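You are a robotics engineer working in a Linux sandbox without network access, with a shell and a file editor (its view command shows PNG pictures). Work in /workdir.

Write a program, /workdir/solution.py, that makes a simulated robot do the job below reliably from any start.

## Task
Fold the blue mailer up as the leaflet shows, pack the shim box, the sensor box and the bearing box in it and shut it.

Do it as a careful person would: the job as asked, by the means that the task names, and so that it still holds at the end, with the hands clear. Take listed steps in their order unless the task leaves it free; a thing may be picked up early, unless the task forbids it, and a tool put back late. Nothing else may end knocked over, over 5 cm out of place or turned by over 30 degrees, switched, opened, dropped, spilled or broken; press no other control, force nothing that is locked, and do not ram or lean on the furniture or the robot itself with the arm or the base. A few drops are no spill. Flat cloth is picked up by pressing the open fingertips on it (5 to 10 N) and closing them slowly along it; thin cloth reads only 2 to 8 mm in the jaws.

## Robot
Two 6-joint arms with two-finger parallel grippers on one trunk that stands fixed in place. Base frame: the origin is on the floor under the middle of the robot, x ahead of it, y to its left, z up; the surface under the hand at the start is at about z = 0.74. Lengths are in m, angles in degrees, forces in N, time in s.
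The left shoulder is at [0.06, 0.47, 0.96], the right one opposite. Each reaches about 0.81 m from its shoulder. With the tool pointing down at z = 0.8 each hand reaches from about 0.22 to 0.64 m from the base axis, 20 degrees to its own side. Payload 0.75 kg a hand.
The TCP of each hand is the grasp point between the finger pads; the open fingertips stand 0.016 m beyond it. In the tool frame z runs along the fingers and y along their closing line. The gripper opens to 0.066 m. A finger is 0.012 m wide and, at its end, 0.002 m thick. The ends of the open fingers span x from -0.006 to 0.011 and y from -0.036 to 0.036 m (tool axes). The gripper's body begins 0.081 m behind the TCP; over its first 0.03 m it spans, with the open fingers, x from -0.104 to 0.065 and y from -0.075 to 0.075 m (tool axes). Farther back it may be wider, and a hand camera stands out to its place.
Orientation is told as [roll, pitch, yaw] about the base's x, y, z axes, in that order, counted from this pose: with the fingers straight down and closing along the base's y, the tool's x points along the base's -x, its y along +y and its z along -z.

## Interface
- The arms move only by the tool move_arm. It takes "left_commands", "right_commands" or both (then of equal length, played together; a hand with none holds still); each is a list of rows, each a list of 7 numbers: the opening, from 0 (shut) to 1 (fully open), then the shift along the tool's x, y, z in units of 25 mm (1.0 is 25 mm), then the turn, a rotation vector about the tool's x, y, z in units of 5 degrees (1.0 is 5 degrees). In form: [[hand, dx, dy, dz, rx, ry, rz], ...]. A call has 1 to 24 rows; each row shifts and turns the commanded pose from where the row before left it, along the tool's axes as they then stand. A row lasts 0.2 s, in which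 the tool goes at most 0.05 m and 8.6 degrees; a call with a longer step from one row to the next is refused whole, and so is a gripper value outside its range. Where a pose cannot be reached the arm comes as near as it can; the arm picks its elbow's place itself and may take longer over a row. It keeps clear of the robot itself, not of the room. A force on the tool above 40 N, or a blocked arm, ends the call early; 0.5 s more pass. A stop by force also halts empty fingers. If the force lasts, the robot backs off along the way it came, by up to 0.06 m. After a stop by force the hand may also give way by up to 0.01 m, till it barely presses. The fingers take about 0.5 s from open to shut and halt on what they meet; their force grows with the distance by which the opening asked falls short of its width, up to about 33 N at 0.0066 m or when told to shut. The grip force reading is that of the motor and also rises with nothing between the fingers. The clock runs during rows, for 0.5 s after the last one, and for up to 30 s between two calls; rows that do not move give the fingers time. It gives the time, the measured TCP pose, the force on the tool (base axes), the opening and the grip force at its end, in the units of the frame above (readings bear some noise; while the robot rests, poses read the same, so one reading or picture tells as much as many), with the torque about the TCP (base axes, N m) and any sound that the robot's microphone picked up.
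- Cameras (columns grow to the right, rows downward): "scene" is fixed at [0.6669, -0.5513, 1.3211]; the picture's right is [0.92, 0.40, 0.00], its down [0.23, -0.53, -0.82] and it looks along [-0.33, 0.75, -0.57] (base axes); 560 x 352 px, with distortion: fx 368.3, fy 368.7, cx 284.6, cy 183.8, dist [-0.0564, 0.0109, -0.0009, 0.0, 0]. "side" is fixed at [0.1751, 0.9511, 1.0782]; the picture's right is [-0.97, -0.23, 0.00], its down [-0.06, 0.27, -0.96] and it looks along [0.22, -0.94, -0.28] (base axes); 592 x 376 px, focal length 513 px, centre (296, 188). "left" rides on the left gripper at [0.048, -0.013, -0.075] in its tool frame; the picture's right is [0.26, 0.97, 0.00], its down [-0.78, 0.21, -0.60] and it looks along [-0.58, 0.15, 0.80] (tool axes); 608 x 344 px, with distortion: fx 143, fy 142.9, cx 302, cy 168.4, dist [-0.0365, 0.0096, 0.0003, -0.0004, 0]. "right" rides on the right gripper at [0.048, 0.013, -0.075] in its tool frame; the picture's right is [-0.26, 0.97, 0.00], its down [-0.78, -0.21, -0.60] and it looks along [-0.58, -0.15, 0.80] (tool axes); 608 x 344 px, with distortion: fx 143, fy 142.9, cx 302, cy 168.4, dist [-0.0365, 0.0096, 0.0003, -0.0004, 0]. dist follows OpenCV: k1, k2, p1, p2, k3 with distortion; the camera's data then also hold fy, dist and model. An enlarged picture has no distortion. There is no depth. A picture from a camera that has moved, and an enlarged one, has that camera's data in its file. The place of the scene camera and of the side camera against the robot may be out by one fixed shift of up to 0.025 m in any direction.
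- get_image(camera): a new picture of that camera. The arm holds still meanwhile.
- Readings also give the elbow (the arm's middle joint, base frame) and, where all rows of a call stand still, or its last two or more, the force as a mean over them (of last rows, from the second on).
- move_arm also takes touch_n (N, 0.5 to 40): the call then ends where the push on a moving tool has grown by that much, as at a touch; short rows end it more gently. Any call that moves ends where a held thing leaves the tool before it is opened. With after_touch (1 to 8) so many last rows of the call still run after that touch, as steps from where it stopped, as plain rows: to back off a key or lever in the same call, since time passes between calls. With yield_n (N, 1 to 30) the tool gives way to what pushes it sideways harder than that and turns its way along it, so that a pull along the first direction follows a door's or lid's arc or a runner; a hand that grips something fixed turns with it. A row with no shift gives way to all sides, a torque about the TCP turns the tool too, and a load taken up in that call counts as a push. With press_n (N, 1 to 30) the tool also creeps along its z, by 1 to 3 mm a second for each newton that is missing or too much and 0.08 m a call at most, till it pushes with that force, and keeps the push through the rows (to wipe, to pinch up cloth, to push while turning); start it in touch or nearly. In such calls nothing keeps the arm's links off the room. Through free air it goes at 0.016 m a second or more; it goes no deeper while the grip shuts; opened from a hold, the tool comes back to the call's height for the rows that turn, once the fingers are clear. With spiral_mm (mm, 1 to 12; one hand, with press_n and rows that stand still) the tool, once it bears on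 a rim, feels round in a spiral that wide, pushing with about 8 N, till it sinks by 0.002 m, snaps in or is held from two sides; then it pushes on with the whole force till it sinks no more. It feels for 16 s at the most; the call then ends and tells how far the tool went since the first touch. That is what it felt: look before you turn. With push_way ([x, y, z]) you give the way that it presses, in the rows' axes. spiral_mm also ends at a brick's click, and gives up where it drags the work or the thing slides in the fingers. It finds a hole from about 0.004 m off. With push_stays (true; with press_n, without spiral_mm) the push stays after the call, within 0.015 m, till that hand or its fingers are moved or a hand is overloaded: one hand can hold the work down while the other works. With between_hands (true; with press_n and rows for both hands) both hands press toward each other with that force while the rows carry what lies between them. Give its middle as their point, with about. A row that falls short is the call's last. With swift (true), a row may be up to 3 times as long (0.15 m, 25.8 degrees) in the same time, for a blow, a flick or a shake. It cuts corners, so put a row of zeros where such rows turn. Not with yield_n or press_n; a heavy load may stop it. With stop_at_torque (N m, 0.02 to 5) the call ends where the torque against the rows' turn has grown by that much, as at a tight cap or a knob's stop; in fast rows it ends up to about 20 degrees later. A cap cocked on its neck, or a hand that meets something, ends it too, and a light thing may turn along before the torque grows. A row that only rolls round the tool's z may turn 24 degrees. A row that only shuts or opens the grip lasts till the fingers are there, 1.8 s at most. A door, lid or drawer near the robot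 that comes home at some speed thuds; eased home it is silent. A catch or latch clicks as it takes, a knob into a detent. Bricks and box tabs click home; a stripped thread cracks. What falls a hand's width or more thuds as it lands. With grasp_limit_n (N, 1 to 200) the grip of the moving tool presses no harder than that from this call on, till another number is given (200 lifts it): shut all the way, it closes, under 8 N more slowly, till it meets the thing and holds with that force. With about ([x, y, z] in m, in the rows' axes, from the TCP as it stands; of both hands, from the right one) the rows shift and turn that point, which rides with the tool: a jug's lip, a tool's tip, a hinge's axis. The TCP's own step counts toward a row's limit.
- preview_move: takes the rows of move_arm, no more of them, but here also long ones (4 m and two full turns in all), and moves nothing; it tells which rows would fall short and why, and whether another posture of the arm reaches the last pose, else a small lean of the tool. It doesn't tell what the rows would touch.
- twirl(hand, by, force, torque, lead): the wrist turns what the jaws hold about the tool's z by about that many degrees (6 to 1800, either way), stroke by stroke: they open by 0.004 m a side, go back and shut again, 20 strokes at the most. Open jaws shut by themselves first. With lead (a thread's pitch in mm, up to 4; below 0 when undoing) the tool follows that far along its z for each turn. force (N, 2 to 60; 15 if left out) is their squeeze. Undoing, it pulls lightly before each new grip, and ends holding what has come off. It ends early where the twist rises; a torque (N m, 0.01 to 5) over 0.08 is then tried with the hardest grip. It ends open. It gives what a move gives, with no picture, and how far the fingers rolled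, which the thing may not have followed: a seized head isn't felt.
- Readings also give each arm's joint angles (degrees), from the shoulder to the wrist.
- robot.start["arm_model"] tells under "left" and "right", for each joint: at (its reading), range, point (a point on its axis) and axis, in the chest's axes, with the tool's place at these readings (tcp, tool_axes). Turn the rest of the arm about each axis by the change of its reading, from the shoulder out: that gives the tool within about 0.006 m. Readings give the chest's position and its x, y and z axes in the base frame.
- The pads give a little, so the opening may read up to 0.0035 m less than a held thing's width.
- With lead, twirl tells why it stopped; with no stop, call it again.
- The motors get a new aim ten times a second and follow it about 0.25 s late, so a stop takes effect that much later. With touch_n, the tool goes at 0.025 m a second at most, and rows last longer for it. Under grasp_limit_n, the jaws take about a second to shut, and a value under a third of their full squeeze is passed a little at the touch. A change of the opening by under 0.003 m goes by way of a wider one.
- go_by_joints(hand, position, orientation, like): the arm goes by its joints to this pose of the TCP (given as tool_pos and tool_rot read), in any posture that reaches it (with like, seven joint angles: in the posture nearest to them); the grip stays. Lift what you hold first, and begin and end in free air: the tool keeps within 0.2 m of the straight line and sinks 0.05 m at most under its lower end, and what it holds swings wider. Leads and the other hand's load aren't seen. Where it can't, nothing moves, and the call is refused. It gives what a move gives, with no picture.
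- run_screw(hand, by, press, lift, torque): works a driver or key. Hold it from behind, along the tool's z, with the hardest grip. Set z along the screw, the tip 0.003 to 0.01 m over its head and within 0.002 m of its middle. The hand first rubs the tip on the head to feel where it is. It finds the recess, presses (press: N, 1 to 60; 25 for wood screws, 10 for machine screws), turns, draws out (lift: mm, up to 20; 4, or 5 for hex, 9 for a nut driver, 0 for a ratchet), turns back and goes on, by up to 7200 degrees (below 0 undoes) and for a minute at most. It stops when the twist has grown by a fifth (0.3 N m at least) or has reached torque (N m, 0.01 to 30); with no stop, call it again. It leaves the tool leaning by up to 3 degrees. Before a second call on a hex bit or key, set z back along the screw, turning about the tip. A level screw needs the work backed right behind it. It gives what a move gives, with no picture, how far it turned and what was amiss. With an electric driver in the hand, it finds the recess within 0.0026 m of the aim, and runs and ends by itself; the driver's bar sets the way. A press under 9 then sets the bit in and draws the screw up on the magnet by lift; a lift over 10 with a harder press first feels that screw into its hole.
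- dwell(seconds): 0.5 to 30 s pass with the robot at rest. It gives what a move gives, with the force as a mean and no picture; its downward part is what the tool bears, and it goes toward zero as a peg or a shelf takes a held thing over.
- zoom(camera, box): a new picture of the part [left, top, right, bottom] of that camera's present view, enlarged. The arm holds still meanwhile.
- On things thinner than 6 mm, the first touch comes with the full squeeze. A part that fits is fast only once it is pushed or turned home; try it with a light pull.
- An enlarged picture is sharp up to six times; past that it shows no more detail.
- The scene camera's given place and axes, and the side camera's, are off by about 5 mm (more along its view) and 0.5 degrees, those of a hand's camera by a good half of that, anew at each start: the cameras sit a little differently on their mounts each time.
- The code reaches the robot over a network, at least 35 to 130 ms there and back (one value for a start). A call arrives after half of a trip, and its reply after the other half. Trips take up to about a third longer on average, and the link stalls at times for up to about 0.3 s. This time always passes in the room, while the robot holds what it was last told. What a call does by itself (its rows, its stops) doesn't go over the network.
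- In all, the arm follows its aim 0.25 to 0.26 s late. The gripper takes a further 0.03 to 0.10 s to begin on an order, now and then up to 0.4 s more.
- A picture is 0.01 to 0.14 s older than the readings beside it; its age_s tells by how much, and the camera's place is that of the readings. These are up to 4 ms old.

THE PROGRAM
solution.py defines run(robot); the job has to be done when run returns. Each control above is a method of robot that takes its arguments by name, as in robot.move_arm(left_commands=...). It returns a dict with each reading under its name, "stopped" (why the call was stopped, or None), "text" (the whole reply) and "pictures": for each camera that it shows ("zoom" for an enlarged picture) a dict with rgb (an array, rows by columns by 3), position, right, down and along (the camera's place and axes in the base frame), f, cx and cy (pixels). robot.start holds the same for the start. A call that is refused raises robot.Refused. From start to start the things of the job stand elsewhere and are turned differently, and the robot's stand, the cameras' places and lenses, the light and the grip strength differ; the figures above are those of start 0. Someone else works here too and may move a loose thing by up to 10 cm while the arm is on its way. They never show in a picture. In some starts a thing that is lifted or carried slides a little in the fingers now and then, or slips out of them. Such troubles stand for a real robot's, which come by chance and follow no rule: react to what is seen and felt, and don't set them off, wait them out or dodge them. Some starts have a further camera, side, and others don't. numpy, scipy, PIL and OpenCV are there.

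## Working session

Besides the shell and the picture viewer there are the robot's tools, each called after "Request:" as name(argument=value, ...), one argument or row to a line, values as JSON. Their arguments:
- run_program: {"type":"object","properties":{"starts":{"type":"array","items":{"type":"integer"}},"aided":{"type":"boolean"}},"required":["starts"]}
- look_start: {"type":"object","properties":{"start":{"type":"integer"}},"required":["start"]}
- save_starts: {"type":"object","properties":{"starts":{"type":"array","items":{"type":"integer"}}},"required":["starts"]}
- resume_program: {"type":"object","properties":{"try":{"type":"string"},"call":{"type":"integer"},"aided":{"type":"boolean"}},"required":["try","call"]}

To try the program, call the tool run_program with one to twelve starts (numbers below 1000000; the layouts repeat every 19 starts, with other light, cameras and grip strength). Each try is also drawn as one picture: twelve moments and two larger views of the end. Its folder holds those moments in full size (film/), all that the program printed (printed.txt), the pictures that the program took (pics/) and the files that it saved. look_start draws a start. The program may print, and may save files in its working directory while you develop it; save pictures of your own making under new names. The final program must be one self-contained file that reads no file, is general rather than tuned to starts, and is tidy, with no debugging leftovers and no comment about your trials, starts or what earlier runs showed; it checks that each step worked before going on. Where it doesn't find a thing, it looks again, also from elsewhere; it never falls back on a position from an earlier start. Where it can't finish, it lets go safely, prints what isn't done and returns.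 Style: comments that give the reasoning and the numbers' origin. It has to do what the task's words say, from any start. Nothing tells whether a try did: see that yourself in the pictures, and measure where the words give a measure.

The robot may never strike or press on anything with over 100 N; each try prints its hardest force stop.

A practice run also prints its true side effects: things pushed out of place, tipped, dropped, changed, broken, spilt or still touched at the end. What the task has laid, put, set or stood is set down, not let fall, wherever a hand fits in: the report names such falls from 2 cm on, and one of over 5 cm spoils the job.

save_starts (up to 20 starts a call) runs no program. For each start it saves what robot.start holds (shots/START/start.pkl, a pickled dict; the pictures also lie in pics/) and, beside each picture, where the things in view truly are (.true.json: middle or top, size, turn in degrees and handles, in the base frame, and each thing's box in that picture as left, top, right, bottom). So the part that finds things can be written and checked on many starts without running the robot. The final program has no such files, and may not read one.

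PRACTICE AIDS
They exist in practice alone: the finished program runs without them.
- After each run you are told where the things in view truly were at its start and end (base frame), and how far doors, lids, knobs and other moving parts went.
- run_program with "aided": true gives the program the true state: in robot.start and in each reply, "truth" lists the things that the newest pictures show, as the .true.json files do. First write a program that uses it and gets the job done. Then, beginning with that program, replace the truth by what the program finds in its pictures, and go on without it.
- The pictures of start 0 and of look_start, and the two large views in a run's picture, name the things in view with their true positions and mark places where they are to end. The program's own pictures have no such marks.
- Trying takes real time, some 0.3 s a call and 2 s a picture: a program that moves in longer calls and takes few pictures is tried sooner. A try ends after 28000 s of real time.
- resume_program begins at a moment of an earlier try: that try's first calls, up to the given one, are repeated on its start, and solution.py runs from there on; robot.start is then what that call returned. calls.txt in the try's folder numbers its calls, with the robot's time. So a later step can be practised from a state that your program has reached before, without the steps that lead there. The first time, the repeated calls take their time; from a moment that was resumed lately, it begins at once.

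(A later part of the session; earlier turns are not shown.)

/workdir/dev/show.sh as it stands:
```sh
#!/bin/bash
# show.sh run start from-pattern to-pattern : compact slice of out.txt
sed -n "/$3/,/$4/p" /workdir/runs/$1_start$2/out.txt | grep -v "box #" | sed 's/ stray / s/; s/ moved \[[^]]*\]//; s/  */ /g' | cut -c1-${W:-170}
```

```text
start 29: the program ran to its end; ended at 1140 s after 610 calls; force stops 0; side effects: none; picture: runs/078_start29/film.png
truly, at the start (base frame, m): blue mailer middle [0.262, -0.091, 0.741], turned -84.0 degrees; shim box middle [0.484, 0.121, 0.748], turned 169.0 degrees; blue mailer inside top [0.266, -0.09, 0.743], turned -84.0 degrees; sensor box middle [0.269, 0.253, 0.748], turned 75.0 degrees; bearing box middle [0.501, -0.428, 0.748], turned 77.0 degrees; blue mailer right back ear middle [0.366, -0.195, 0.741], turned to 0.0 degrees (shut 90.0, open 0.0); blue mailer right lid wing middle [0.457, -0.179, 0.741], turned to 0.0 degrees (shut 90.0, open 0.0); blue mailer right outer wall middle [0.276, -0.22, 0.741], turned to -0.0 degrees (shut 90.0, open 0.0); blue mailer back wall middle [0.355, -0.08, 0.741], turned to -0.0 degrees (shut 90.0, open 0.0); blue mailer right wall top middle [0.28, -0.259, 0.741], turned to 0.0 degrees (shut 90.0, open 0.0); blue mailer right inner wall middle [0.285, -0.298, 0.741], turned to 0.0 degrees (shut 90.0, open 0.0); blue mailer lid middle [0.445, -0.07, 0.741], turned to -0.0 degrees (shut 90.0, open 0.0); blue mailer right front ear middle [0.183, -0.215, 0.741], turned to -0.0 degrees (shut 90.0, open 0.0); blue mailer left back ear middle [0.34, 0.034, 0.741], turned to 0.0 degrees (shut 90.0, open 0.0); blue mailer tuck flap middle [0.532, -0.061, 0.741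], turned to -0.0 degrees (shut 90.0, open 0.0); blue mailer left inner wall middle [0.239, 0.117, 0.741], turned to 0.0 degrees (shut 90.0, open 0.0)
truly, at the end (base frame, m): blue mailer middle [0.397, 0.005, 0.741], turned -90.0 degrees; shim box middle [0.403, 0.003, 0.751], turned 180.0 degrees; blue mailer inside top [0.401, 0.005, 0.743], turned -90.0 degrees; sensor box middle [0.387, 0.004, 0.767], turned 90.0 degrees; bearing box middle [0.389, 0.007, 0.784], turned 180.0 degrees; blue mailer left wall top middle [0.397, 0.095, 0.815], turned to 80.8 degrees (shut 90.0, open 0.0); blue mailer right wall top middle [0.397, -0.086, 0.815], turned to 80.9 degrees (shut 90.0, open 0.0); blue mailer left front ear middle [0.362, 0.095, 0.779], turned to 89.8 degrees (shut 90.0, open 0.0); blue mailer left outer wall middle [0.397, 0.098, 0.778], turned to 89.7 degrees (shut 90.0, open 0.0); blue mailer left inner wall middle [0.397, 0.091, 0.78], turned to 98.5 degrees (shut 90.0, open 0.0); blue mailer right front ear middle [0.361, -0.085, 0.779], turned to 89.8 degrees (shut 90.0, open 0.0); blue mailer right outer wall middle [0.397, -0.089, 0.778], turned to 89.7 degrees (shut 90.0, open 0.0); blue mailer left lid wing middle [0.4, 0.081, 0.786], turned to 101.7 degrees (shut 90.0, open 0.0); blue mailer right inner wall middle [0.397, -0.082, 0.78], turned to 98.5 degrees (shut 90.0, open 0.0); blue mailer right lid wing middle [0.4, -0.072, 0.786], turned to 102.0 degrees (shut 90.0, open 0.0); blue mailer left back ear middle [0.428, 0.095, 0.777], turned to 89.6 degrees (shut 90.0, open 0.0)
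truly, parts that move: blue mailer right back ear turns from 90 (shut) to 0 (open) degrees: 0 at the start, -20 to 172 on the way, 89.5 at the end; blue mailer right lid wing turns from 90 (shut) to 0 (open) degrees: 0 at the start, 0 to 172 on the way, 102 at the end; blue mailer right outer wall turns from 90 (shut) to 0 (open) degrees: -0 at the start, -0.1 to 91.5 on the way, 89.7 at the end; blue mailer back wall turns from 90 (shut) to 0 (open) degrees: -0 at the start, -0 to 149.6 on the way, 90 at the end; blue mailer right wall top turns from 90 (shut) to 0 (open) degrees: 0 at the start, 0 to 87.9 on the way, 80.9 at the end; blue mailer right inner wall turns from 90 (shut) to 0 (open) degrees: 0 at the start, -0.1 to 109.1 on the way, 98.5 at the end; blue mailer lid turns from 90 (shut) to 0 (open) degrees: -0 at the start, -33.9 to 92.4 on the way, 92.4 at the end; blue mailer right front ear turns from 90 (shut) to 0 (open) degrees: -0 at the start, -33.8 to 172 on the way, 89.8 at the end
Done: the back wall raised
Done: the back wall upright
Done: the front wall raised
Done: the front wall upright
Done: the left ears in
Done: the right ears in
Done: the left wall latched
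Done: the right wall latched
Done: the shim box packed
Done: the sensor box packed
Done: the bearing box packed
Done: the left lid wing folded
Done: the right lid wing folded
Done: the lid shut

start 30: the program ran to its end; ended at 1036 s after 573 calls; force stops 0; side effects: none; picture: runs/078_start30/film.png
truly, at the start (base frame, m): blue mailer middle [0.292, 0.05, 0.741], turned -93.0 degrees; shim box middle [0.455, 0.315, 0.748], turned -59.0 degrees; blue mailer inside top [0.296, 0.05, 0.743], turned -93.0 degrees; sensor box middle [0.325, 0.497, 0.748], turned 96.0 degrees; bearing box middle [0.261, -0.254, 0.748], turned -100.0 degrees; blue mailer right outer wall middle [0.285, -0.08, 0.741], turned to -0.0 degrees (shut 90.0, open 0.0); blue mailer front wall middle [0.2, 0.056, 0.741], turned to -0.0 degrees (shut 90.0, open 0.0); blue mailer back wall middle [0.385, 0.045, 0.741], turned to -0.0 degrees (shut 90.0, open 0.0); blue mailer right front ear middle [0.194, -0.059, 0.741], turned to -0.0 degrees (shut 90.0, open 0.0); blue mailer right back ear middle [0.377, -0.07, 0.741], turned to 0.0 degrees (shut 90.0, open 0.0); blue mailer right wall top middle [0.282, -0.119, 0.741], turned to 0.0 degrees (shut 90.0, open 0.0); blue mailer right inner wall middle [0.28, -0.158, 0.741], turned to 0.0 degrees (shut 90.0, open 0.0); blue mailer left outer wall middle [0.3, 0.18, 0.741], turned to -0.0 degrees (shut 90.0, open 0.0); blue mailer left front ear middle [0.207, 0.171, 0.741], turned to -0.0 degrees (shut 90.0, open 0.0); blue mailer left back ear middle [0.39, 0.16, 0.741], turned to 0.0 degrees (shut 90.0, open 0.0); blue mailer lid middle [0.476, 0.04, 0.741], turned to -0.0 degrees (shut 90.0, open 0.0)
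truly, at the end (base frame, m): blue mailer middle [0.42, 0.008, 0.741], turned -88.0 degrees; shim box middle [0.424, 0.009, 0.751], turned -178.0 degrees; blue mailer inside top [0.424, 0.008, 0.743], turned -88.0 degrees; sensor box middle [0.411, 0.008, 0.767], turned 93.0 degrees; bearing box middle [0.191, -0.429, 0.748], turned 175.0 degrees; blue mailer right wall top middle [0.423, -0.082, 0.815], turned to 79.3 degrees (shut 90.0, open 0.0); blue mailer left wall top middle [0.416, 0.098, 0.815], turned to 79.5 degrees (shut 90.0, open 0.0); blue mailer right lid wing middle [0.507, -0.098, 0.865], turned to 1.1 degrees (shut 90.0, open 0.0); blue mailer left lid wing middle [0.498, 0.121, 0.865], turned to 0.9 degrees (shut 90.0, open 0.0); blue mailer right front ear middle [0.388, -0.083, 0.779], turned to 89.5 degrees (shut 90.0, open 0.0); blue mailer right outer wall middle [0.423, -0.085, 0.778], turned to 89.7 degrees (shut 90.0, open 0.0); blue mailer left front ear middle [0.381, 0.097, 0.779], turned to 89.5 degrees (shut 90.0, open 0.0); blue mailer right inner wall middle [0.423, -0.078, 0.78], turned to 100.0 degrees (shut 90.0, open 0.0); blue mailer left outer wall middle [0.416, 0.102, 0.778], turned to 89.7 degrees (shut 90.0, open 0.0); blue mailer left inner wall middle [0.416, 0.095, 0.78], turned to 99.9 degrees (shut 90.0, open 0.0); blue mailer right back ear middle [0.458, -0.08, 0.779], turned to 89.5 degrees (shut 90.0, open 0.0)
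truly, parts that move: blue mailer right outer wall turns from 90 (shut) to 0 (open) degrees: -0 at the start, -0 to 91.9 on the way, 89.7 at the end; blue mailer front wall turns from 90 (shut) to 0 (open) degrees: -0 at the start, -0 to 148.8 on the way, 84.1 at the end; blue mailer back wall turns from 90 (shut) to 0 (open) degrees: -0 at the start, -0 to 148.1 on the way, 84.1 at the end; blue mailer right front ear turns from 90 (shut) to 0 (open) degrees: -0 at the start, -34.9 to 172 on the way, 89.5 at the end; blue mailer right back ear turns from 90 (shut) to 0 (open) degrees: 0 at the start, -15.8 to 172 on the way, 89.5 at the end; blue mailer right wall top turns from 90 (shut) to 0 (open) degrees: 0 at the start, -1.1 to 90.8 on the way, 79.3 at the end; blue mailer right inner wall turns from 90 (shut) to 0 (open) degrees: 0 at the start, -0.1 to 111.1 on the way, 100 at the end; blue mailer left outer wall turns from 90 (shut) to 0 (open) degrees: -0 at the start, -0.1 to 91.8 on the way, 89.7 at the end
Done: the back wall raised
Done: the back wall upright
Done: the front wall raised
Done: the front wall upright
Done: the left ears in
Done: the right ears in
Done: the left wall latched
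Done: the right wall latched
Done: the shim box packed
Done: the sensor box packed
On the way to the bearing box packed: the bearing box is not in the jaws
On the way to the bearing box packed: the bearing box is not to be found
On the way to the bearing box packed: a move was stopped: out of reach

start 31: the program ran to its end; ended at 1160 s after 604 calls; force stops 0; side effects: none; picture: runs/078_start31/film.png
truly, at the start (base frame, m): blue mailer middle [0.238, 0.156, 0.741], turned -77.0 degrees; shim box middle [0.516, 0.374, 0.748], turned -112.0 degrees; blue mailer inside top [0.242, 0.157, 0.743], turned -77.0 degrees; sensor box middle [0.324, 0.417, 0.748], turned 104.0 degrees; bearing box middle [0.242, -0.336, 0.748], turned 69.0 degrees; blue mailer right wall top middle [0.276, -0.009, 0.741], turned to 0.0 degrees (shut 90.0, open 0.0); blue mailer right outer wall middle [0.267, 0.03, 0.741], turned to -0.0 degrees (shut 90.0, open 0.0); blue mailer right inner wall middle [0.284, -0.048, 0.741], turned to 0.0 degrees (shut 90.0, open 0.0); blue mailer right back ear middle [0.353, 0.064, 0.741], turned to 0.0 degrees (shut 90.0, open 0.0); blue mailer left lid wing middle [0.394, 0.303, 0.741], turned to 0.0 degrees (shut 90.0, open 0.0); blue mailer right front ear middle [0.174, 0.024, 0.741], turned to -0.0 degrees (shut 90.0, open 0.0); blue mailer left back ear middle [0.302, 0.289, 0.741], turned to 0.0 degrees (shut 90.0, open 0.0); blue mailer left inner wall middle [0.192, 0.36, 0.741], turned to 0.0 degrees (shut 90.0, open 0.0); blue mailer right lid wing middle [0.442, 0.09, 0.741], turned to 0.0 degrees (shut 90.0, open 0.0); blue mailer left wall top middle [0.201, 0.322, 0.741], turned to 0.0 degrees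 (shut 90.0, open 0.0); blue mailer back wall middle [0.329, 0.177, 0.741], turned to -0.0 degrees (shut 90.0, open 0.0)
truly, at the end (base frame, m): blue mailer middle [0.395, 0.008, 0.741], turned -93.0 degrees; shim box middle [0.4, 0.008, 0.751], turned -5.0 degrees; blue mailer inside top [0.399, 0.008, 0.743], turned -93.0 degrees; sensor box middle [0.385, 0.008, 0.767], turned -95.0 degrees; bearing box middle [0.385, 0.009, 0.784], turned 176.0 degrees; blue mailer left wall top middle [0.4, 0.098, 0.815], turned to 80.8 degrees (shut 90.0, open 0.0); blue mailer right wall top middle [0.389, -0.082, 0.815], turned to 80.5 degrees (shut 90.0, open 0.0); blue mailer left front ear middle [0.364, 0.1, 0.779], turned to 89.8 degrees (shut 90.0, open 0.0); blue mailer left outer wall middle [0.4, 0.102, 0.778], turned to 89.7 degrees (shut 90.0, open 0.0); blue mailer left inner wall middle [0.399, 0.094, 0.78], turned to 98.6 degrees (shut 90.0, open 0.0); blue mailer right outer wall middle [0.389, -0.085, 0.778], turned to 89.7 degrees (shut 90.0, open 0.0); blue mailer right front ear middle [0.354, -0.08, 0.779], turned to 89.7 degrees (shut 90.0, open 0.0); blue mailer left lid wing middle [0.403, 0.084, 0.786], turned to 102.2 degrees (shut 90.0, open 0.0); blue mailer right inner wall middle [0.39, -0.078, 0.78], turned to 98.9 degrees (shut 90.0, open 0.0); blue mailer right lid wing middle [0.395, -0.068, 0.786], turned to 101.9 degrees (shut 90.0, open 0.0); blue mailer left back ear middle [0.431, 0.096, 0.777], turned to 89.5 degrees (shut 90.0, open 0.0)
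truly, parts that move: blue mailer right wall top turns from 90 (shut) to 0 (open) degrees: 0 at the start, -1.3 to 90.5 on the way, 80.5 at the end; blue mailer right outer wall turns from 90 (shut) to 0 (open) degrees: -0 at the start, -0 to 91.6 on the way, 89.7 at the end; blue mailer right inner wall turns from 90 (shut) to 0 (open) degrees: 0 at the start, -0.1 to 110.1 on the way, 98.9 at the end; blue mailer right back ear turns from 90 (shut) to 0 (open) degrees: 0 at the start, -15.2 to 172 on the way, 89.5 at the end; blue mailer left lid wing turns from 90 (shut) to 0 (open) degrees: 0 at the start, -12.3 to 172 on the way, 102.2 at the end; blue mailer right front ear turns from 90 (shut) to 0 (open) degrees: -0 at the start, -35.1 to 172 on the way, 89.7 at the end; blue mailer left back ear turns from 90 (shut) to 0 (open) degrees: 0 at the start, -27.8 to 172 on the way, 89.5 at the end; blue mailer left inner wall turns from 90 (shut) to 0 (open) degrees: 0 at the start, 0 to 110.1 on the way, 98.6 at the end
Done: the back wall raised
Done: the back wall upright
Done: the front wall raised
Done: the front wall upright
Done: the left ears in
Done: the right ears in
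Done: the left wall latched
Done: the right wall latched
Done: the shim box packed
Done: the sensor box packed
Done: the bearing box packed
Done: the left lid wing folded
Done: the right lid wing folded
Done: the lid shut

start 32: the program ran to its end; ended at 1214 s after 633 calls; force stops 0; side effects: none; picture: runs/078_start32/film.png
truly, at the start (base frame, m): blue mailer middle [0.287, 0.149, 0.741], turned -118.0 degrees; shim box middle [0.273, 0.468, 0.748], turned -91.0 degrees; blue mailer inside top [0.291, 0.147, 0.743], turned -118.0 degrees; sensor box middle [0.353, 0.472, 0.748], turned 90.0 degrees; bearing box middle [0.491, -0.213, 0.748], turned 172.0 degrees; blue mailer right back ear middle [0.313, 0.004, 0.741], turned to 0.0 degrees (shut 90.0, open 0.0); blue mailer right outer wall middle [0.226, 0.035, 0.741], turned to -0.0 degrees (shut 90.0, open 0.0); blue mailer right wall top middle [0.207, 0.0, 0.741], turned to 0.0 degrees (shut 90.0, open 0.0); blue mailer right inner wall middle [0.188, -0.035, 0.741], turned to 0.0 degrees (shut 90.0, open 0.0); blue mailer back wall middle [0.369, 0.105, 0.741], turned to -0.0 degrees (shut 90.0, open 0.0); blue mailer right lid wing middle [0.398, -0.034, 0.741], turned to 0.0 degrees (shut 90.0, open 0.0); blue mailer right front ear middle [0.152, 0.091, 0.741], turned to -0.0 degrees (shut 90.0, open 0.0); blue mailer lid middle [0.45, 0.062, 0.741], turned to -0.0 degrees (shut 90.0, open 0.0); blue mailer front wall middle [0.205, 0.193, 0.741], turned to -0.0 degrees (shut 90.0, open 0.0); blue mailer left back ear middle [0.422, 0.207, 0.741], turned to 0.0 degrees (shut 90.0, open 0.0); blue mailer tuck flap middle [0.527, 0.02, 0.741], turned to -0.0 degrees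 (shut 90.0, open 0.0)
truly, at the end (base frame, m): blue mailer middle [0.395, 0.004, 0.741], turned -93.0 degrees; shim box middle [0.397, 0.005, 0.751], turned 176.0 degrees; blue mailer inside top [0.399, 0.004, 0.743], turned -93.0 degrees; sensor box middle [0.385, 0.005, 0.767], turned 87.0 degrees; bearing box middle [0.386, 0.005, 0.784], turned 177.0 degrees; blue mailer left wall top middle [0.399, 0.095, 0.815], turned to 79.4 degrees (shut 90.0, open 0.0); blue mailer right wall top middle [0.39, -0.086, 0.815], turned to 79.6 degrees (shut 90.0, open 0.0); blue mailer left front ear middle [0.364, 0.096, 0.779], turned to 89.8 degrees (shut 90.0, open 0.0); blue mailer left outer wall middle [0.4, 0.098, 0.778], turned to 89.7 degrees (shut 90.0, open 0.0); blue mailer left inner wall middle [0.399, 0.091, 0.78], turned to 100.0 degrees (shut 90.0, open 0.0); blue mailer right outer wall middle [0.39, -0.089, 0.778], turned to 89.7 degrees (shut 90.0, open 0.0); blue mailer right front ear middle [0.355, -0.084, 0.779], turned to 89.8 degrees (shut 90.0, open 0.0); blue mailer left lid wing middle [0.403, 0.08, 0.786], turned to 102.2 degrees (shut 90.0, open 0.0); blue mailer right inner wall middle [0.391, -0.082, 0.78], turned to 99.7 degrees (shut 90.0, open 0.0); blue mailer right lid wing middle [0.395, -0.072, 0.786], turned to 102.1 degrees (shut 90.0, open 0.0); blue mailer left back ear middle [0.431, 0.093, 0.777], turned to 89.5 degrees (shut 90.0, open 0.0)
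truly, parts that move: blue mailer right back ear turns from 90 (shut) to 0 (open) degrees: 0 at the start, -20.9 to 172 on the way, 89.5 at the end; blue mailer right outer wall turns from 90 (shut) to 0 (open) degrees: -0 at the start, -0.1 to 91.9 on the way, 89.7 at the end; blue mailer right wall top turns from 90 (shut) to 0 (open) degrees: 0 at the start, 0 to 88.6 on the way, 79.6 at the end; blue mailer right inner wall turns from 90 (shut) to 0 (open) degrees: 0 at the start, -0.1 to 109.8 on the way, 99.7 at the end; blue mailer back wall turns from 90 (shut) to 0 (open) degrees: -0 at the start, -0 to 150 on the way, 89.3 at the end; blue mailer right lid wing turns from 90 (shut) to 0 (open) degrees: 0 at the start, -0.8 to 172 on the way, 102.1 at the end; blue mailer right front ear turns from 90 (shut) to 0 (open) degrees: -0 at the start, -35.6 to 172 on the way, 89.8 at the end; blue mailer lid turns from 90 (shut) to 0 (open) degrees: -0 at the start, -33.5 to 93.2 on the way, 93.1 at the end
On the way to the back wall raised: the bearing box is not in the jaws
Done: the back wall raised
Done: the back wall upright
Done: the front wall raised
Done: the front wall upright
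Done: the left ears in
Done: the right ears in
Done: the left wall latched
Done: the right wall latched
Done: the shim box packed
Done: the sensor box packed
Done: the bearing box packed
Done: the left lid wing folded
Done: the right lid wing folded
Done: the lid shut

start 33: the program ran to its end; ended at 1209 s after 650 calls; force stops 0; side effects: none; picture: runs/078_start33/film.png
truly, at the start (base frame, m): blue mailer middle [0.338, 0.041, 0.741], turned -99.0 degrees; shim box middle [0.336, 0.375, 0.748], turned -79.0 degrees; blue mailer inside top [0.342, 0.04, 0.743], turned -99.0 degrees; sensor box middle [0.517, 0.32, 0.748], turned -60.0 degrees; bearing box middle [0.523, -0.359, 0.748], turned -116.0 degrees; blue mailer right outer wall middle [0.318, -0.088, 0.741], turned to -0.0 degrees (shut 90.0, open 0.0); blue mailer right back ear middle [0.411, -0.087, 0.741], turned to 0.0 degrees (shut 90.0, open 0.0); blue mailer right wall top middle [0.312, -0.127, 0.741], turned to 0.0 degrees (shut 90.0, open 0.0); blue mailer back wall middle [0.43, 0.027, 0.741], turned to -0.0 degrees (shut 90.0, open 0.0); blue mailer right front ear middle [0.23, -0.059, 0.741], turned to -0.0 degrees (shut 90.0, open 0.0); blue mailer right inner wall middle [0.306, -0.166, 0.741], turned to 0.0 degrees (shut 90.0, open 0.0); blue mailer left inner wall middle [0.37, 0.248, 0.741], turned to 0.0 degrees (shut 90.0, open 0.0); blue mailer left wall top middle [0.364, 0.209, 0.741], turned to 0.0 degrees (shut 90.0, open 0.0); blue mailer front wall middle [0.246, 0.055, 0.741], turned to -0.0 degrees (shut 90.0, open 0.0); blue mailer left outer wall middle [0.358, 0.169, 0.741], turned to -0.0 degrees (shut 90.0, open 0.0); blue mailer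 right lid wing middle [0.503, -0.095, 0.741], turned to 0.0 degrees (shut 90.0, open 0.0)
truly, at the end (base frame, m): blue mailer middle [0.404, 0.008, 0.741], turned -93.0 degrees; shim box middle [0.409, 0.008, 0.751], turned 175.0 degrees; blue mailer inside top [0.408, 0.007, 0.743], turned -93.0 degrees; sensor box middle [0.396, 0.007, 0.767], turned 85.0 degrees; bearing box middle [0.397, 0.011, 0.784], turned -3.0 degrees; blue mailer left wall top middle [0.409, 0.098, 0.815], turned to 80.7 degrees (shut 90.0, open 0.0); blue mailer right wall top middle [0.399, -0.082, 0.815], turned to 80.5 degrees (shut 90.0, open 0.0); blue mailer left front ear middle [0.373, 0.1, 0.779], turned to 89.8 degrees (shut 90.0, open 0.0); blue mailer left outer wall middle [0.409, 0.101, 0.778], turned to 89.7 degrees (shut 90.0, open 0.0); blue mailer left inner wall middle [0.409, 0.094, 0.78], turned to 98.7 degrees (shut 90.0, open 0.0); blue mailer right outer wall middle [0.398, -0.086, 0.778], turned to 89.7 degrees (shut 90.0, open 0.0); blue mailer left lid wing middle [0.412, 0.084, 0.786], turned to 102.1 degrees (shut 90.0, open 0.0); blue mailer right front ear middle [0.363, -0.08, 0.779], turned to 89.8 degrees (shut 90.0, open 0.0); blue mailer right inner wall middle [0.399, -0.079, 0.78], turned to 98.9 degrees (shut 90.0, open 0.0); blue mailer left back ear middle [0.44, 0.096, 0.777], turned to 89.5 degrees (shut 90.0, open 0.0); blue mailer right lid wing middle [0.404, -0.069, 0.786], turned to 101.9 degrees (shut 90.0, open 0.0)
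truly, parts that move: blue mailer right outer wall turns from 90 (shut) to 0 (open) degrees: -0 at the start, -0 to 91.5 on the way, 89.7 at the end; blue mailer right back ear turns from 90 (shut) to 0 (open) degrees: 0 at the start, -17.9 to 172 on the way, 89.5 at the end; blue mailer right wall top turns from 90 (shut) to 0 (open) degrees: 0 at the start, -1.3 to 94.3 on the way, 80.5 at the end; blue mailer back wall turns from 90 (shut) to 0 (open) degrees: -0 at the start, -0 to 148.9 on the way, 89.2 at the end; blue mailer right front ear turns from 90 (shut) to 0 (open) degrees: -0 at the start, -35.6 to 172 on the way, 89.8 at the end; blue mailer right inner wall turns from 90 (shut) to 0 (open) degrees: 0 at the start, -0.1 to 108.4 on the way, 98.9 at the end; blue mailer left inner wall turns from 90 (shut) to 0 (open) degrees: 0 at the start, -0.1 to 109.8 on the way, 98.7 at the end; blue mailer left wall top turns from 90 (shut) to 0 (open) degrees: 0 at the start, -1.1 to 94.7 on the way, 80.7 at the end
Done: the back wall raised
Done: the back wall upright
Done: the front wall raised
Done: the front wall upright
Done: the left ears in
Done: the right ears in
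Done: the left wall latched
Done: the right wall latched
Done: the shim box packed
Done: the sensor box packed
Done: the bearing box packed
Done: the left lid wing folded
Done: the right lid wing folded
Done: the lid shut
```

```bash
cd /workdir && cat src/i_pack.py && W=170 dev/show.sh 078 30 "bearing box packed" "zzz" | head -80
```

```text
# ---------------------------------------------------------------- the three boxes

# Each box's place in the stack (x in the mailer's frame, turn, height of its underside) and the tool's
# tilt. In the middle, the stack is clear of the wings and the tuck flap.
STACK = {"shim box": (4, 0, CARD, 14), "sensor box": (-9, -90, CARD + 16, 18), "bearing box": (-9, 0, CARD + 33, 14)}
GRIP = 22.0


def grip_on(tilt):
    """The tool's pose in the frame under a box's middle: jaws across its width, tips 4 mm above its underside."""
    return placed(tilted(0, tilt, 180), (0, 0, 4 + 5 * sind(tilt)))


def hand_for(mailer, box):
    return "left" if box[1, 3] > mailer.T[1, 3] else "right"


def best_grip(mailer, h, box, tilts, q6):
    """The box's frame, either way round, and the grip on it that has most room; of equal ones, that with
    the wrist's roll nearest to q6."""
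    return max(((frame, grip_on(tilt)) for frame in (box, box @ pose(rot(180 * Z))) for tilt in tilts),
               key=lambda way: ease(mailer, h, way[0] @ way[1]) - abs(inverse(h, way[0] @ way[1])[5] - q6) / 40)


def spot_boxes(rig, boxes, cameras=("scene", "left", "right")):
    """Note roughly where the boxes that are in view lie. Seen from afar, the leaflet's foot can pass for the
    white box with a match of up to 0.4, so a box is looked for near its last place first."""
    views = [rig.look(camera) for camera in cameras]
    for name, last in boxes.items():
        found = [spot_box([view], name, near=last) for view in views]
        box, match = max(found, key=lambda f: f[1])
        if match > (0.45 if name == "sensor box" else 0.3):
            boxes[name] = box


def touch_on(mailer, h, name, box):
    """The pose with most room in which shut fingertips rest on the middle of a box."""
    return max((placed(tilted(toward * SIDE[h], 12, yaw), at(box, (0, 0, BOXES[name][0][2] + 1)))
                for toward in (-90, -150, 0) for yaw in range(-135, 181, 45)), key=lambda T: ease(mailer, h, T, 0))


def coax(rig, mailer, h, name, box):
    """A box that has no room for the jaws is slid 70 mm toward the open table under a fingertip."""
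    T, way = touch_on(mailer, h, name, box), unit(vec(390, 470 * SIDE[h], TABLE) - box[:3, 3])
    rig.travel({h: (pose(p=70 * Z) @ T, 0)})
    rig.hold({h: T}, 5)
    T = rig[h].aim
    rig.move({h: [(pose(p=far * way) @ T, 0, 3 * way - 5 * Z) for far in (5, 70)]}, 40, free=False)
    rig.let_up(h, by=70)
    return pose(p=70 * way) @ box


def find_box(rig, mailer, boxes, name, tilts=(0, 14, 28), q6=lambda h: 0):
    """Bring a hand over the box, 100 mm above its grip, and measure the box from there. If it is not at its
    last place, the hands look over the table on both sides. Returns the hand, the box's frame and the grip."""
    lookouts = [on_table(x, y, 0) for y in (380, -360)[::-1 if name == "bearing box" else 1] for x in (330, 470)]
    for _ in range(10):
        if boxes[name] is None:
            if not lookouts:
                break
            h = hand_for(mailer, lookouts[0])
            rig.travel({h: (placed(tilted(0, 8, -90 * SIDE[h]), at(lookouts.pop(0), (0, 0, 260))), FULL_GAP)})
            spot_boxes(rig, boxes, ("scene", h))
            continue
        h = hand_for(mailer, boxes[name])
        frame, grip = best_grip(mailer, h, boxes[name], tilts, q6(h))
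        T = frame @ grip if ease(mailer, h, frame @ grip) > 6 else touch_on(mailer, h, name, frame)
        rig.travel({h: (pose(p=100 * Z) @ T, FULL_GAP)})
        view = rig.look(h)
        box, match = spot_box([view], name, near=frame)
        note_box(rig, name, box, match)
        if match < 0.35:
            box, match = spot_box([view], name)
        boxes[name] = box if match > 0.3 else None
        if match > 0.35 and np.linalg.norm(apart(frame, box)[:2]) < 45:
            frame, grip = best_grip(mailer, h, box, tilts, q6(h))
            if ease(mailer, h, frame @ grip) > 6:
                return h, frame, grip
            boxes[name] = coax(rig, mailer, h, name, box)
    raise GiveUp("the %s is not to be found" % name)


def holds(rig, h, name):
    return abs(rig[h].gap - BOXES[name][0][1] + 1) < 4


def pick(rig, h, name, T):
    """Take the box with the tool at T and lift it just clear of the table."""
    rig.travel({h: (pose(p=45 * Z) @ T, FULL_GAP)})
    rig.move({h: [pose(p=22 * Z) @ T]}, 80)
    rig.settle(h, within=1.5)
    rig.move({h: [T]}, 40)
    rig.move({h: [(T, 0)]}, squeeze=GRIP)
    if holds(rig, h, name):
        rig.move({h: [pose(p=24 * Z) @ T]}, 60)
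    trace(rig, "picked gap %.1f" % rig[h].gap)
    if not holds(rig, h, name):
        raise GiveUp("the %s is not in the jaws" % name)


def set_down(rig, h, name, T):
    arm = rig[h]
    rig.move({h: [pose(p=10 * Z) @ T]}, 70)
    rig.settle(h, within=1.5)
    rig.move({h: [pose(p=-1.5 * Z) @ T]}, 20, free=False)
    trace(rig, "set gap %.1f" % arm.gap)
    if not holds(rig, h, name):
        raise GiveUp("the %s has slipped out of the jaws" % name)
    arm.from_here()
    rig.move({h: [(arm.aim, BOXES[name][0][1] + 12)] * 3}, free=False, squeeze=200)


def in_the_way(mailer, name, box):
    """Whether a box at this place could meet the blank as it slides to the work place, or a hand that works
    low over the table there (the two rectangles hold all that the hands sweep up to 24 mm high)."""
    points = at(box, box_slab(name, 8).hull)
    x, y = points[:, 0], np.abs(points[:, 1])
    if ((x > 250) & (x < 555) & (y < 305) | (x > 380) & (x < 480) & (y < 380)).any():
        return True
    return mailer.angles["back wall"] < 30 and any(
        cv2.pointPolygonTest(np.float32(OUTLINE), tuple(p[:2]), False) > 0
        for t in np.linspace(0, 1, 6) for p in at(inv(blend(mailer.T, FIRST, t)), points))


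def park(rig, mailer, boxes, name):
    """Set a box aside, to the nearest place that is out of the way and has room for the jaws."""
    h, frame, grip = find_box(rig, mailer, boxes, name)
    others = [box[:3, 3] for other, box in boxes.items() if other != name and box is not None]

    def free(place):
        return all(np.linalg.norm(place[:3, 3] - p) > 120 for p in others) and ease(mailer, h, place @ grip) > 8 \
            and not any(in_the_way(mailer, name, pose(p=-inward * SIDE[h] * Y) @ place) for inward in (0, 25))
    places = (on_table(x, y * SIDE[h], yaw) for x in range(260, 501, 30) for y in range(380, 521, 20) for yaw in (0, 180))
    goal = next(filter(free, sorted(places, key=lambda place: np.linalg.norm(apart(frame, place)))), None)
    if goal is None:
        raise GiveUp("there is no room to set the %s aside" % name)
    pick(rig, h, name, frame @ grip)
    rig.travel({h: (pose(p=24 * Z) @ goal @ grip, 0)}, 150)
    set_down(rig, h, name, goal @ grip)
    boxes[name] = goal
    rig.move({h: [pose(p=100 * Z) @ goal @ grip]})


def pack(rig, mailer, boxes, name):
    x, turn, z, tilt = STACK[name]

    def goal(h):
        return mailer.T @ pose(rot(SIDE[h] * turn * Z), (x, 0, z)) @ grip_on(tilt)
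    h, frame, grip = find_box(rig, mailer, boxes, name, [tilt], lambda h: inverse(h, goal(h))[5])
    pick(rig, h, name, frame @ grip)
    over = pose(p=(92 - z) * Z - 8 * mailer.T[:3, 0]) @ goal(h)
    if turn:
        over = turn_about(over[:3, 3], -6 * mailer.T[:3, 1]) @ over
    side = pose(p=mailer.T[:3, :3] @ (-40, 170 * SIDE[h], 0)) @ over
    # The box is carried low for as long as it can be, so that it has not far to fall if it slips.
    rig.travel({h: (pose(p=mailer.T[:3, :3] @ (0, 50 * SIDE[h], -66)) @ side, 0)}, 180)
    rig.move({h: [side, over]})
    set_down(rig, h, name, goal(h))
    del boxes[name]
    rig.move({h: [over, side]}, 120)
STAGE the bearing box packed (0) #513 t947 at(414,11,3)
 picked gap 30.4 #519 t957 l[-34 202 151] e[2 -1 -1] r[-174 -381 5] e[1 0 0] M(420,8,0 y2 t0) F=84 B=84 lid=-15
MISHAP #519 the bearing box is not in the jaws in pack:1635 pick:1583
 at #519 t957 l[-34 202 151] e[2 -1 -1] r[-174 -381 5] e[1 0 0] M(420,8,0 y2 t0) F=84 B=84 lid=-15
 seen #529 s0.08 met 525 err [-1.6 0.4 0. ] Ltop80:-9 Rtop79:-10
STAGE the bearing box packed (1) #529 t974 at(414,11,3)
MISHAP #547 the bearing box is not to be found in pack:1634 find_box:1565
 at #547 t996 l[72 368 259] e[0 -1 1] r[-244 -458 117] e[1 -2 0] M(420,8,0 y2 t0) lid=-15
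 seen #555 s0.08 met 527 err [-1.6 0.7 0.1] Ltop80:-9 Rtop79:-10
STAGE the bearing box packed (2) #555 t1010 at(413,11,3)
 [565] TEXT right hand out of reach, approached as far as the arm can: row 12 (row 12: the arm would m
MISHAP #565 a move was stopped: out of reach in pack:1634 find_box:1553 travel:772
 at #565 t1021 l[-66 375 263] e[0 0 0] r[-235 -448 121] e[0 0 0] M(420,8,0 y2 t0) lid=-15
 seen #573 s0.08 met 524 err [-1.5 0.4 -0. ] Ltop80:-9 Rtop79:-10
STAGE the bearing box packed (3) #573 t1036 at(414,11,3)
", line 1869, in run
 try: experiment(rig,**state)
 ~~~~~~~~~~^^^^^^^^^^^^^
 File "solution.py", line 1929, in experiment
 if m is None: do_job(rig)
 ~~~~~~^^^^^
 File "solution.py", line 1802, in do_job
 work_through(rig, mailer, boxes)
 ~~~~~~~~~~~~^^^^^^^^^^^^^^^^^^^^
 File "solution.py", line 1783, in work_through
 stage(rig, mailer, boxes, what, attempt)
 ~~~~~^^^^^^^^^^^^^^^^^^^^^^^^^^^^^^^^^^^
 File "solution.py", line 1906, in stage
 if rig.robot.last['clock']>TR.get('until',1500) or attempt>2: raise SystemError('enough')
 ^^^^^^^^^^^^^^^^^^^^^^^^^^^
SystemError: enough

END t1036 M(420,8,0 y2 t0) Lwing=1 Rwing=1 | all: {'F': 84, 'B': 84, 'lid': -15, 'tuck': 0, 'Lfe': 90, 'Lbe': 90, 'Lout': 90, 'Ltop': 80, 'Lin': 100, 'Lwing': 1, 'Rfe': 9
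 boxes [('shim', [4, 1, 11], 180, 0), ('sens', [-9, 0, 27], 91, 0), ('bear', [-245, -428, 8], 173, 0)]
```

View /workdir/runs/078_start19/film.png

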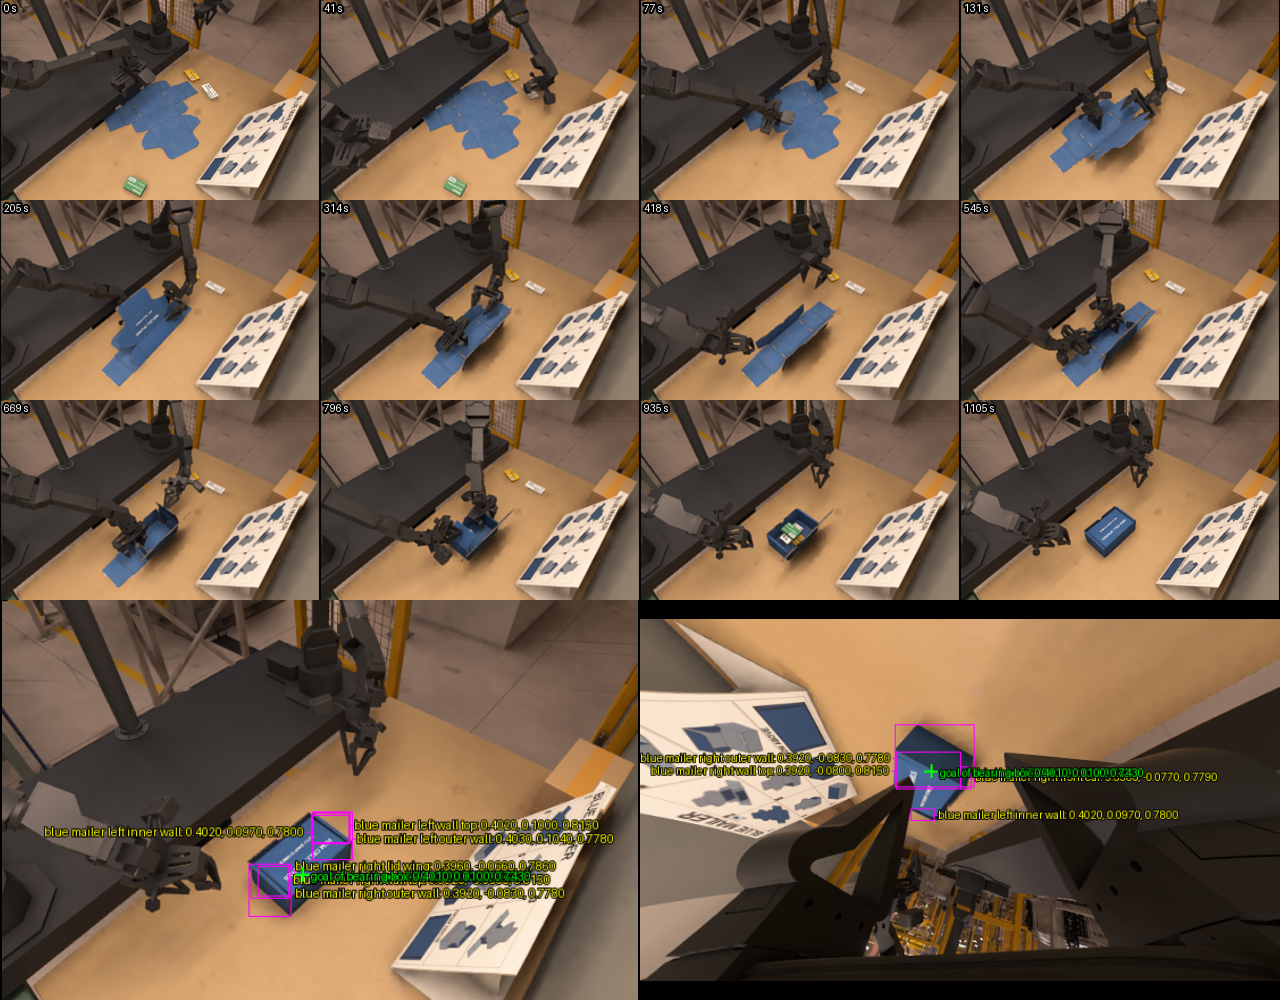

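```bash
cd /workdir && grep -n "bear" runs/078_start30/out.txt | cut -c1-220 | head -50; sed -n '510,566p' runs/078_start30/calls.txt | cut -c1-150; cat dev/harness.py
```

```text
5:  box #49 bear 0.71 (259,-252,81) err (1 0 1)
116:STAGE the bearing box packed (0) #513 t947 at(414,11,3)
117:  box #515 bear 0.85 (260,-378,-2) err (1 0 0)
119:MISHAP #519 the bearing box is not in the jaws in pack:1635 pick:1583
122:STAGE the bearing box packed (1) #529 t974 at(414,11,3)
123:  box #531 bear 0.21 (190,-428,-4) err (1 -0 0)
124:  box #533 bear 0.27 (190,-429,-4) err (0 -1 1)
125:  box #544 bear 0.26 (189,-430,-0) err (-1 -2 4)
126:MISHAP #547 the bearing box is not to be found in pack:1634 find_box:1565
129:STAGE the bearing box packed (2) #555 t1010 at(413,11,3)
134:STAGE the bearing box packed (3) #573 t1036 at(414,11,3)
153:  boxes [('shim', [4, 1, 11], 180, 0), ('sens', [-9, 0, 27], 91, 0), ('bear', [-245, -428, 8], 173, 0)]
510 944.7 s move_arm
511 946.6 s move_arm
512 946.7 s get_image
513 946.9 s get_image
514 950.2 s move_arm
515 950.4 s get_image
516 953.5 s move_arm
517 954.5 s move_arm
518 955.8 s move_arm
519 957.1 s move_arm
520 958.4 s move_arm
521 960.1 s move_arm
522 961.5 s move_arm
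523 963.7 s move_arm
524 965.7 s move_arm
525 968.8 s move_arm
526 970.6 s move_arm
527 974.4 s move_arm
528 974.5 s get_image
529 974.7 s get_image
530 979.2 s move_arm
531 979.4 s get_image
532 981.6 s move_arm
533 981.8 s get_image
534 984.9 s move_arm
535 985.1 s get_image
536 985.2 s get_image
537 987.1 s move_arm
538 987.3 s get_image
539 987.4 s get_image
540 989.8 s move_arm
541 989.9 s get_image
542 990.1 s get_image
543 993.4 s move_arm
544 993.6 s get_image
545 995.5 s move_arm
546 995.7 s get_image
547 995.8 s get_image
548 997.2 s move_arm
549 998.8 s move_arm
550 1000.9 s move_arm
551 1003.9 s move_arm
552 1006.0 s move_arm
553 1009.7 s move_arm
554 1009.8 s get_image
555 1009.9 s get_image
556 1012.6 s move_arm
557 1012.8 s get_image
558 1012.9 s get_image
559 1014.9 s move_arm
560 1015.0 s get_image
561 1015.2 s get_image
562 1017.5 s move_arm
563 1017.7 s get_image
564 1017.8 s get_image
565 1021.2 s move_arm
566 1022.5 s move_arm


# ================= development only =================
import pickle, os, sys, time, copy
np.set_printoptions(precision=1,suppress=True,linewidth=200)
class Spy:
    def __init__(s,robot,n=0):
        s.robot=robot; s.start=robot.start; s.Refused=robot.Refused; s.n=n; s.log=[]; s.last=robot.start; s.rig=None; s.tag=''; s.things={}; s.see(robot.start)
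    def see(s,r):
        for t in r.get('truth',[]): s.things[t['name']]=dict(t,n=s.n)
    def __getattr__(s,name):
        f=getattr(s.robot,name)
        def call(**k):
            r=f(**k); s.n+=1; s.see(r)
            if 'clock' in r: s.last=r
            elif 'truth' in r: s.last=dict(s.last,truth=r['truth'])
            e=dict(n=s.n,name=name,k=k,r=dict(r),tag=s.tag)
            if name=='move_arm' or name=='dwell': e['r'].pop('pictures',None)
            if s.rig: e['arms']={h:dict(a.__dict__) for h,a in s.rig.arms.items()}; e['scene_fix']=np.eye(4); e['fix']=getattr(s.rig,'fix',np.eye(4))
            s.log.append(e)
            for line in r.get('text','').split('\n'):
                if 'clock' in r and not line.startswith(('left_','right_','chest','clock')) and 'joints allow' not in line and 'stops so far' not in line: say('   [%d] TEXT'%s.n,line[:90])
            return r
        return call
_out=None
def say(*a):
    global _out
    if _out is None: _out=open('out.txt','w')
    print(*a,file=_out,flush=True)
SHORT={'front wall':'F','back wall':'B','lid':'lid','tuck flap':'tuck'}
for _s in ('left','right'):
    for _k,_v in (('front ear','fe'),('back ear','be'),('outer wall','out'),('wall top','top'),('inner wall','in'),('lid wing','wing')): SHORT[_s+' '+_k]=_s[0].upper()+_v
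def truth(rig,only=None):
    tr={t['name']:t for t in rig.robot.last.get('truth',[])}; o=[]
    if 'blue mailer' in tr: m=tr['blue mailer']; o.append('M(%d,%d,%d y%d t%s)'%(*(1000*np.array(m['centre'])-[0,0,741]),wrap(m['yaw']+90),m['tilt']))
    for k,v in SHORT.items():
        t=tr.get('blue mailer '+k)
        if t and (only is None and abs(t['now'])>1.6 or only and v in only.split()): o.append('%s=%d'%(v,round(t['now'])))
    return ' '.join(o)
def checkpoint(name,rig,**state):
    d={k:v for k,v in rig.__dict__.items() if k!='robot'}
    pickle.dump(dict(n=rig.robot.n,arms={h:a.__dict__ for h,a in rig.arms.items()},rig={k:v for k,v in d.items() if k!='arms'},state=state,start0=rig.robot.start0,things=rig.robot.things,last={k:v for k,v in rig.robot.last.items() if k!='pictures'}),open('ck_%s.pkl'%name,'wb'))
def begin(robot,ck=None):
    spy=Spy(robot)
    if ck is None:
        rig=Rig(spy); spy.start0={k:v for k,v in robot.start['pictures'].items()}; state={}
    else:
        c=min((pickle.load(open(k,'rb')) for k in ck.split(',')),key=lambda c:sum(np.linalg.norm(c['arms'][h]['read'][:3,3]-1000*np.array(robot.start[h+'_tool_pos'])) for h in SIDE)); rig=Rig.__new__(Rig); rig.__dict__.update(c['rig']); rig.robot=spy; rig.arms={}
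        for h,d in c['arms'].items(): a=Arm.__new__(Arm); a.part=tip(); a.__dict__.update(d); rig.arms[h]=a
        spy.n=c['n']; spy.start0=c['start0']; state=c['state']; spy.things=c.get('things',{})
    spy.rig=rig
    return rig,state
def run(robot):
    rig,state=begin(robot,CK)
    try: experiment(rig,**state)
    except Exception:
        import traceback; say(traceback.format_exc()[-700:])
    say('END t%.0f'%rig.robot.last['clock'],truth(rig,'F B lid tuck Lwing Rwing'),'| all:',{SHORT[k]:round(t['now']) for k in SHORT for t in [rig.robot.things.get('blue mailer '+k)] if t}); boxes_now(rig)
    pickle.dump(rig.robot.log,open('log.pkl','wb'))
PIV={'back wall':(56.5,0),'front wall':(-56.5,0),'lid':(129.5,0),'tuck flap':(239.3,0)}
for _h,_s in SIDE.items():
    for _k,_v in (('front ear',(-93.8,90)),('back ear',(93.8,90)),('outer wall',(0,93.2)),('wall top',(0,166.2)),('inner wall',(0,173.1)),('lid wing',(182.9,82.2))): PIV[_h+' '+_k]=(_v[0],_v[1]*_s)
_LAST=dict(T=np.eye(4),angles={})
def true_mailer(reply,angles=None):
    tr={t['name']:t for t in reply.get('truth',[])}; m=tr.get('blue mailer'); M=Mailer(np.eye(4))
    M.angles.update(angles or _LAST['angles'])
    seen={k:tr['blue mailer '+k] for k in PIV if 'blue mailer '+k in tr}
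    for k,t in seen.items(): M.angles[k]=t['now']
    def known(k): return k=='floor' or k in seen and known(PANELS[k][0])
    ks=[k for k in seen if known(PANELS[k][0])]
    A=np.array([vec(0,0,1)]*bool(m)+[at(M.frame(PANELS[k][0]),(*PIV[k],1.5)) for k in ks]); Bp=1000*np.array(([m['centre']] if m else [])+[seen[k]['pivot'] for k in ks])
    M.seen=list(seen); M.known=bool(m) or len(ks)>1
    if not M.known: M.T=_LAST['T']; return M
    f=lambda x:np.r_[(at(on_table(*x),A)-Bp)[:,:2].ravel(),wrap(x[2]-m['yaw']-90) if m else 0]
    M.T=on_table(*least_squares(f,[*Bp[0,:2],m['yaw']+90 if m else 0]).x); _LAST.update(T=M.T,angles=dict(M.angles)); return M
def true_place(rig): return true_mailer(rig.robot.last).T
def aided(rig): return 'truth' in rig.robot.last
TR=dict(m=None,hands='lr',only=None)
DRY=False
def trace(rig,tag):
    s=tag+' #%d t%.0f'%(rig.robot.n,rig.robot.last['clock']); I=inv(rig.fix@true_place(rig)) if aided(rig) else inv(TR['m'].T)
    for h in SIDE:
        if h[0] in TR['hands']:
            a=rig[h]; p=a.part; s+=' %s%s e%s'%(h[0],np.round(at(I@a.T,p)).astype(int),np.round(at(I@a.aim,p)-at(I@a.T,p)).astype(int))
    say('  '+' '.join(s.split()).replace('[ ','['),truth(rig,TR['only']))
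def revive(d):
    m=Mailer(np.eye(4)); m.__dict__.update(d); TR['m']=m; return m
def begun(rig,m,boxes):
    TR['m']=m; rig.fix=m.T@inv(true_place(rig)) if aided(rig) else np.eye(4)
def stage(rig,m,boxes,what,attempt):
    say('STAGE %s (%d) #%d t%.0f at(%.0f,%.0f,%.0f)'%(what,attempt,rig.robot.n,rig.robot.last['clock'],*m.T[:2,3],heading(m.T)))
    if rig.robot.last['clock']>TR.get('until',1500) or attempt>2: raise SystemError('enough')
    checkpoint(str(rig.robot.n),rig,m=m.__dict__,boxes=boxes)
    N='L' if 'left' in what else 'R'
    TR['only']='B lid Lbe' if 'back wall' in what else 'F Lfe' if 'front wall' in what else 'F B lid' if 'packed' in what else 'F B %sfe %sbe'%(N,N) if 'ears' in what else 'F B %sout %stop %sin'%(N,N,N) if 'latched' in what else 'F B lid tuck Lwing Rwing'
def mishap(rig,trouble):
    import traceback
    say('MISHAP #%d'%rig.robot.n,trouble,'in',' '.join('%s:%d'%(f.name,f.lineno) for f in traceback.extract_tb(trouble.__traceback__)[2:] if f.name not in('move','row','<listcomp>','<dictcomp>'))); trace(rig,'at')
def note(rig,m,new,stray,met):
    L=rig.robot.log; k=0
    while k<len(L) and L[-1-k]['name']=='get_image' and 'prior' not in L[-1-k]: L[-1-k].update(prior=(m.T.copy(),dict(m.angles),set(m.latched)),tag='survey',fit=(new.T,dict(new.angles))); k+=1
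    s='  seen #%d stray %.2f met %d moved %s'%(rig.robot.n,stray,met,np.round(apart(m.T,new.T)[[0,1,5]]).astype(int))
    if aided(rig):
        t=true_mailer(dict(truth=[x for e in L[-max(k,1):] for x in e['r'].get('truth',[])]),new.angles)
        s+=' err %s '%(apart(rig.fix@t.T,new.T)[[0,1,5]] if t.known else '?')+' '.join('%s%.0f:%+.0f'%(SHORT[k],a,new.angles[k]-a) for k,a in t.angles.items() if abs(new.angles[k]-a)>4)
    else: s+=' '+' '.join('%s=%.0f'%(SHORT[k],a) for k,a in new.angles.items() if abs(a-m.angles[k])>4)
    say(s)
def note_box(rig,name,box,match):
    t=rig.robot.things.get(name); s='  box #%d %s %.2f (%.0f,%.0f,%.0f)'%(rig.robot.n,name[:4],match,*box[:2,3],heading(box))
    if t: s+=' err (%.0f %.0f %.0f)'%(*(box[:2,3]-at(rig.fix,1000*np.array(t['centre']))[:2]),(heading(box)-t['yaw']+90)%180-90)
    say(s)
def boxes_now(rig):
    I=inv(true_place(rig)); say('  boxes',[(t['name'][:4],np.round(at(I,1000*np.array(t['centre']))).astype(int).tolist(),round(wrap(t['yaw']+heading(I))),t['tilt']) for k,t in rig.robot.things.items() if k in BOXES])
```

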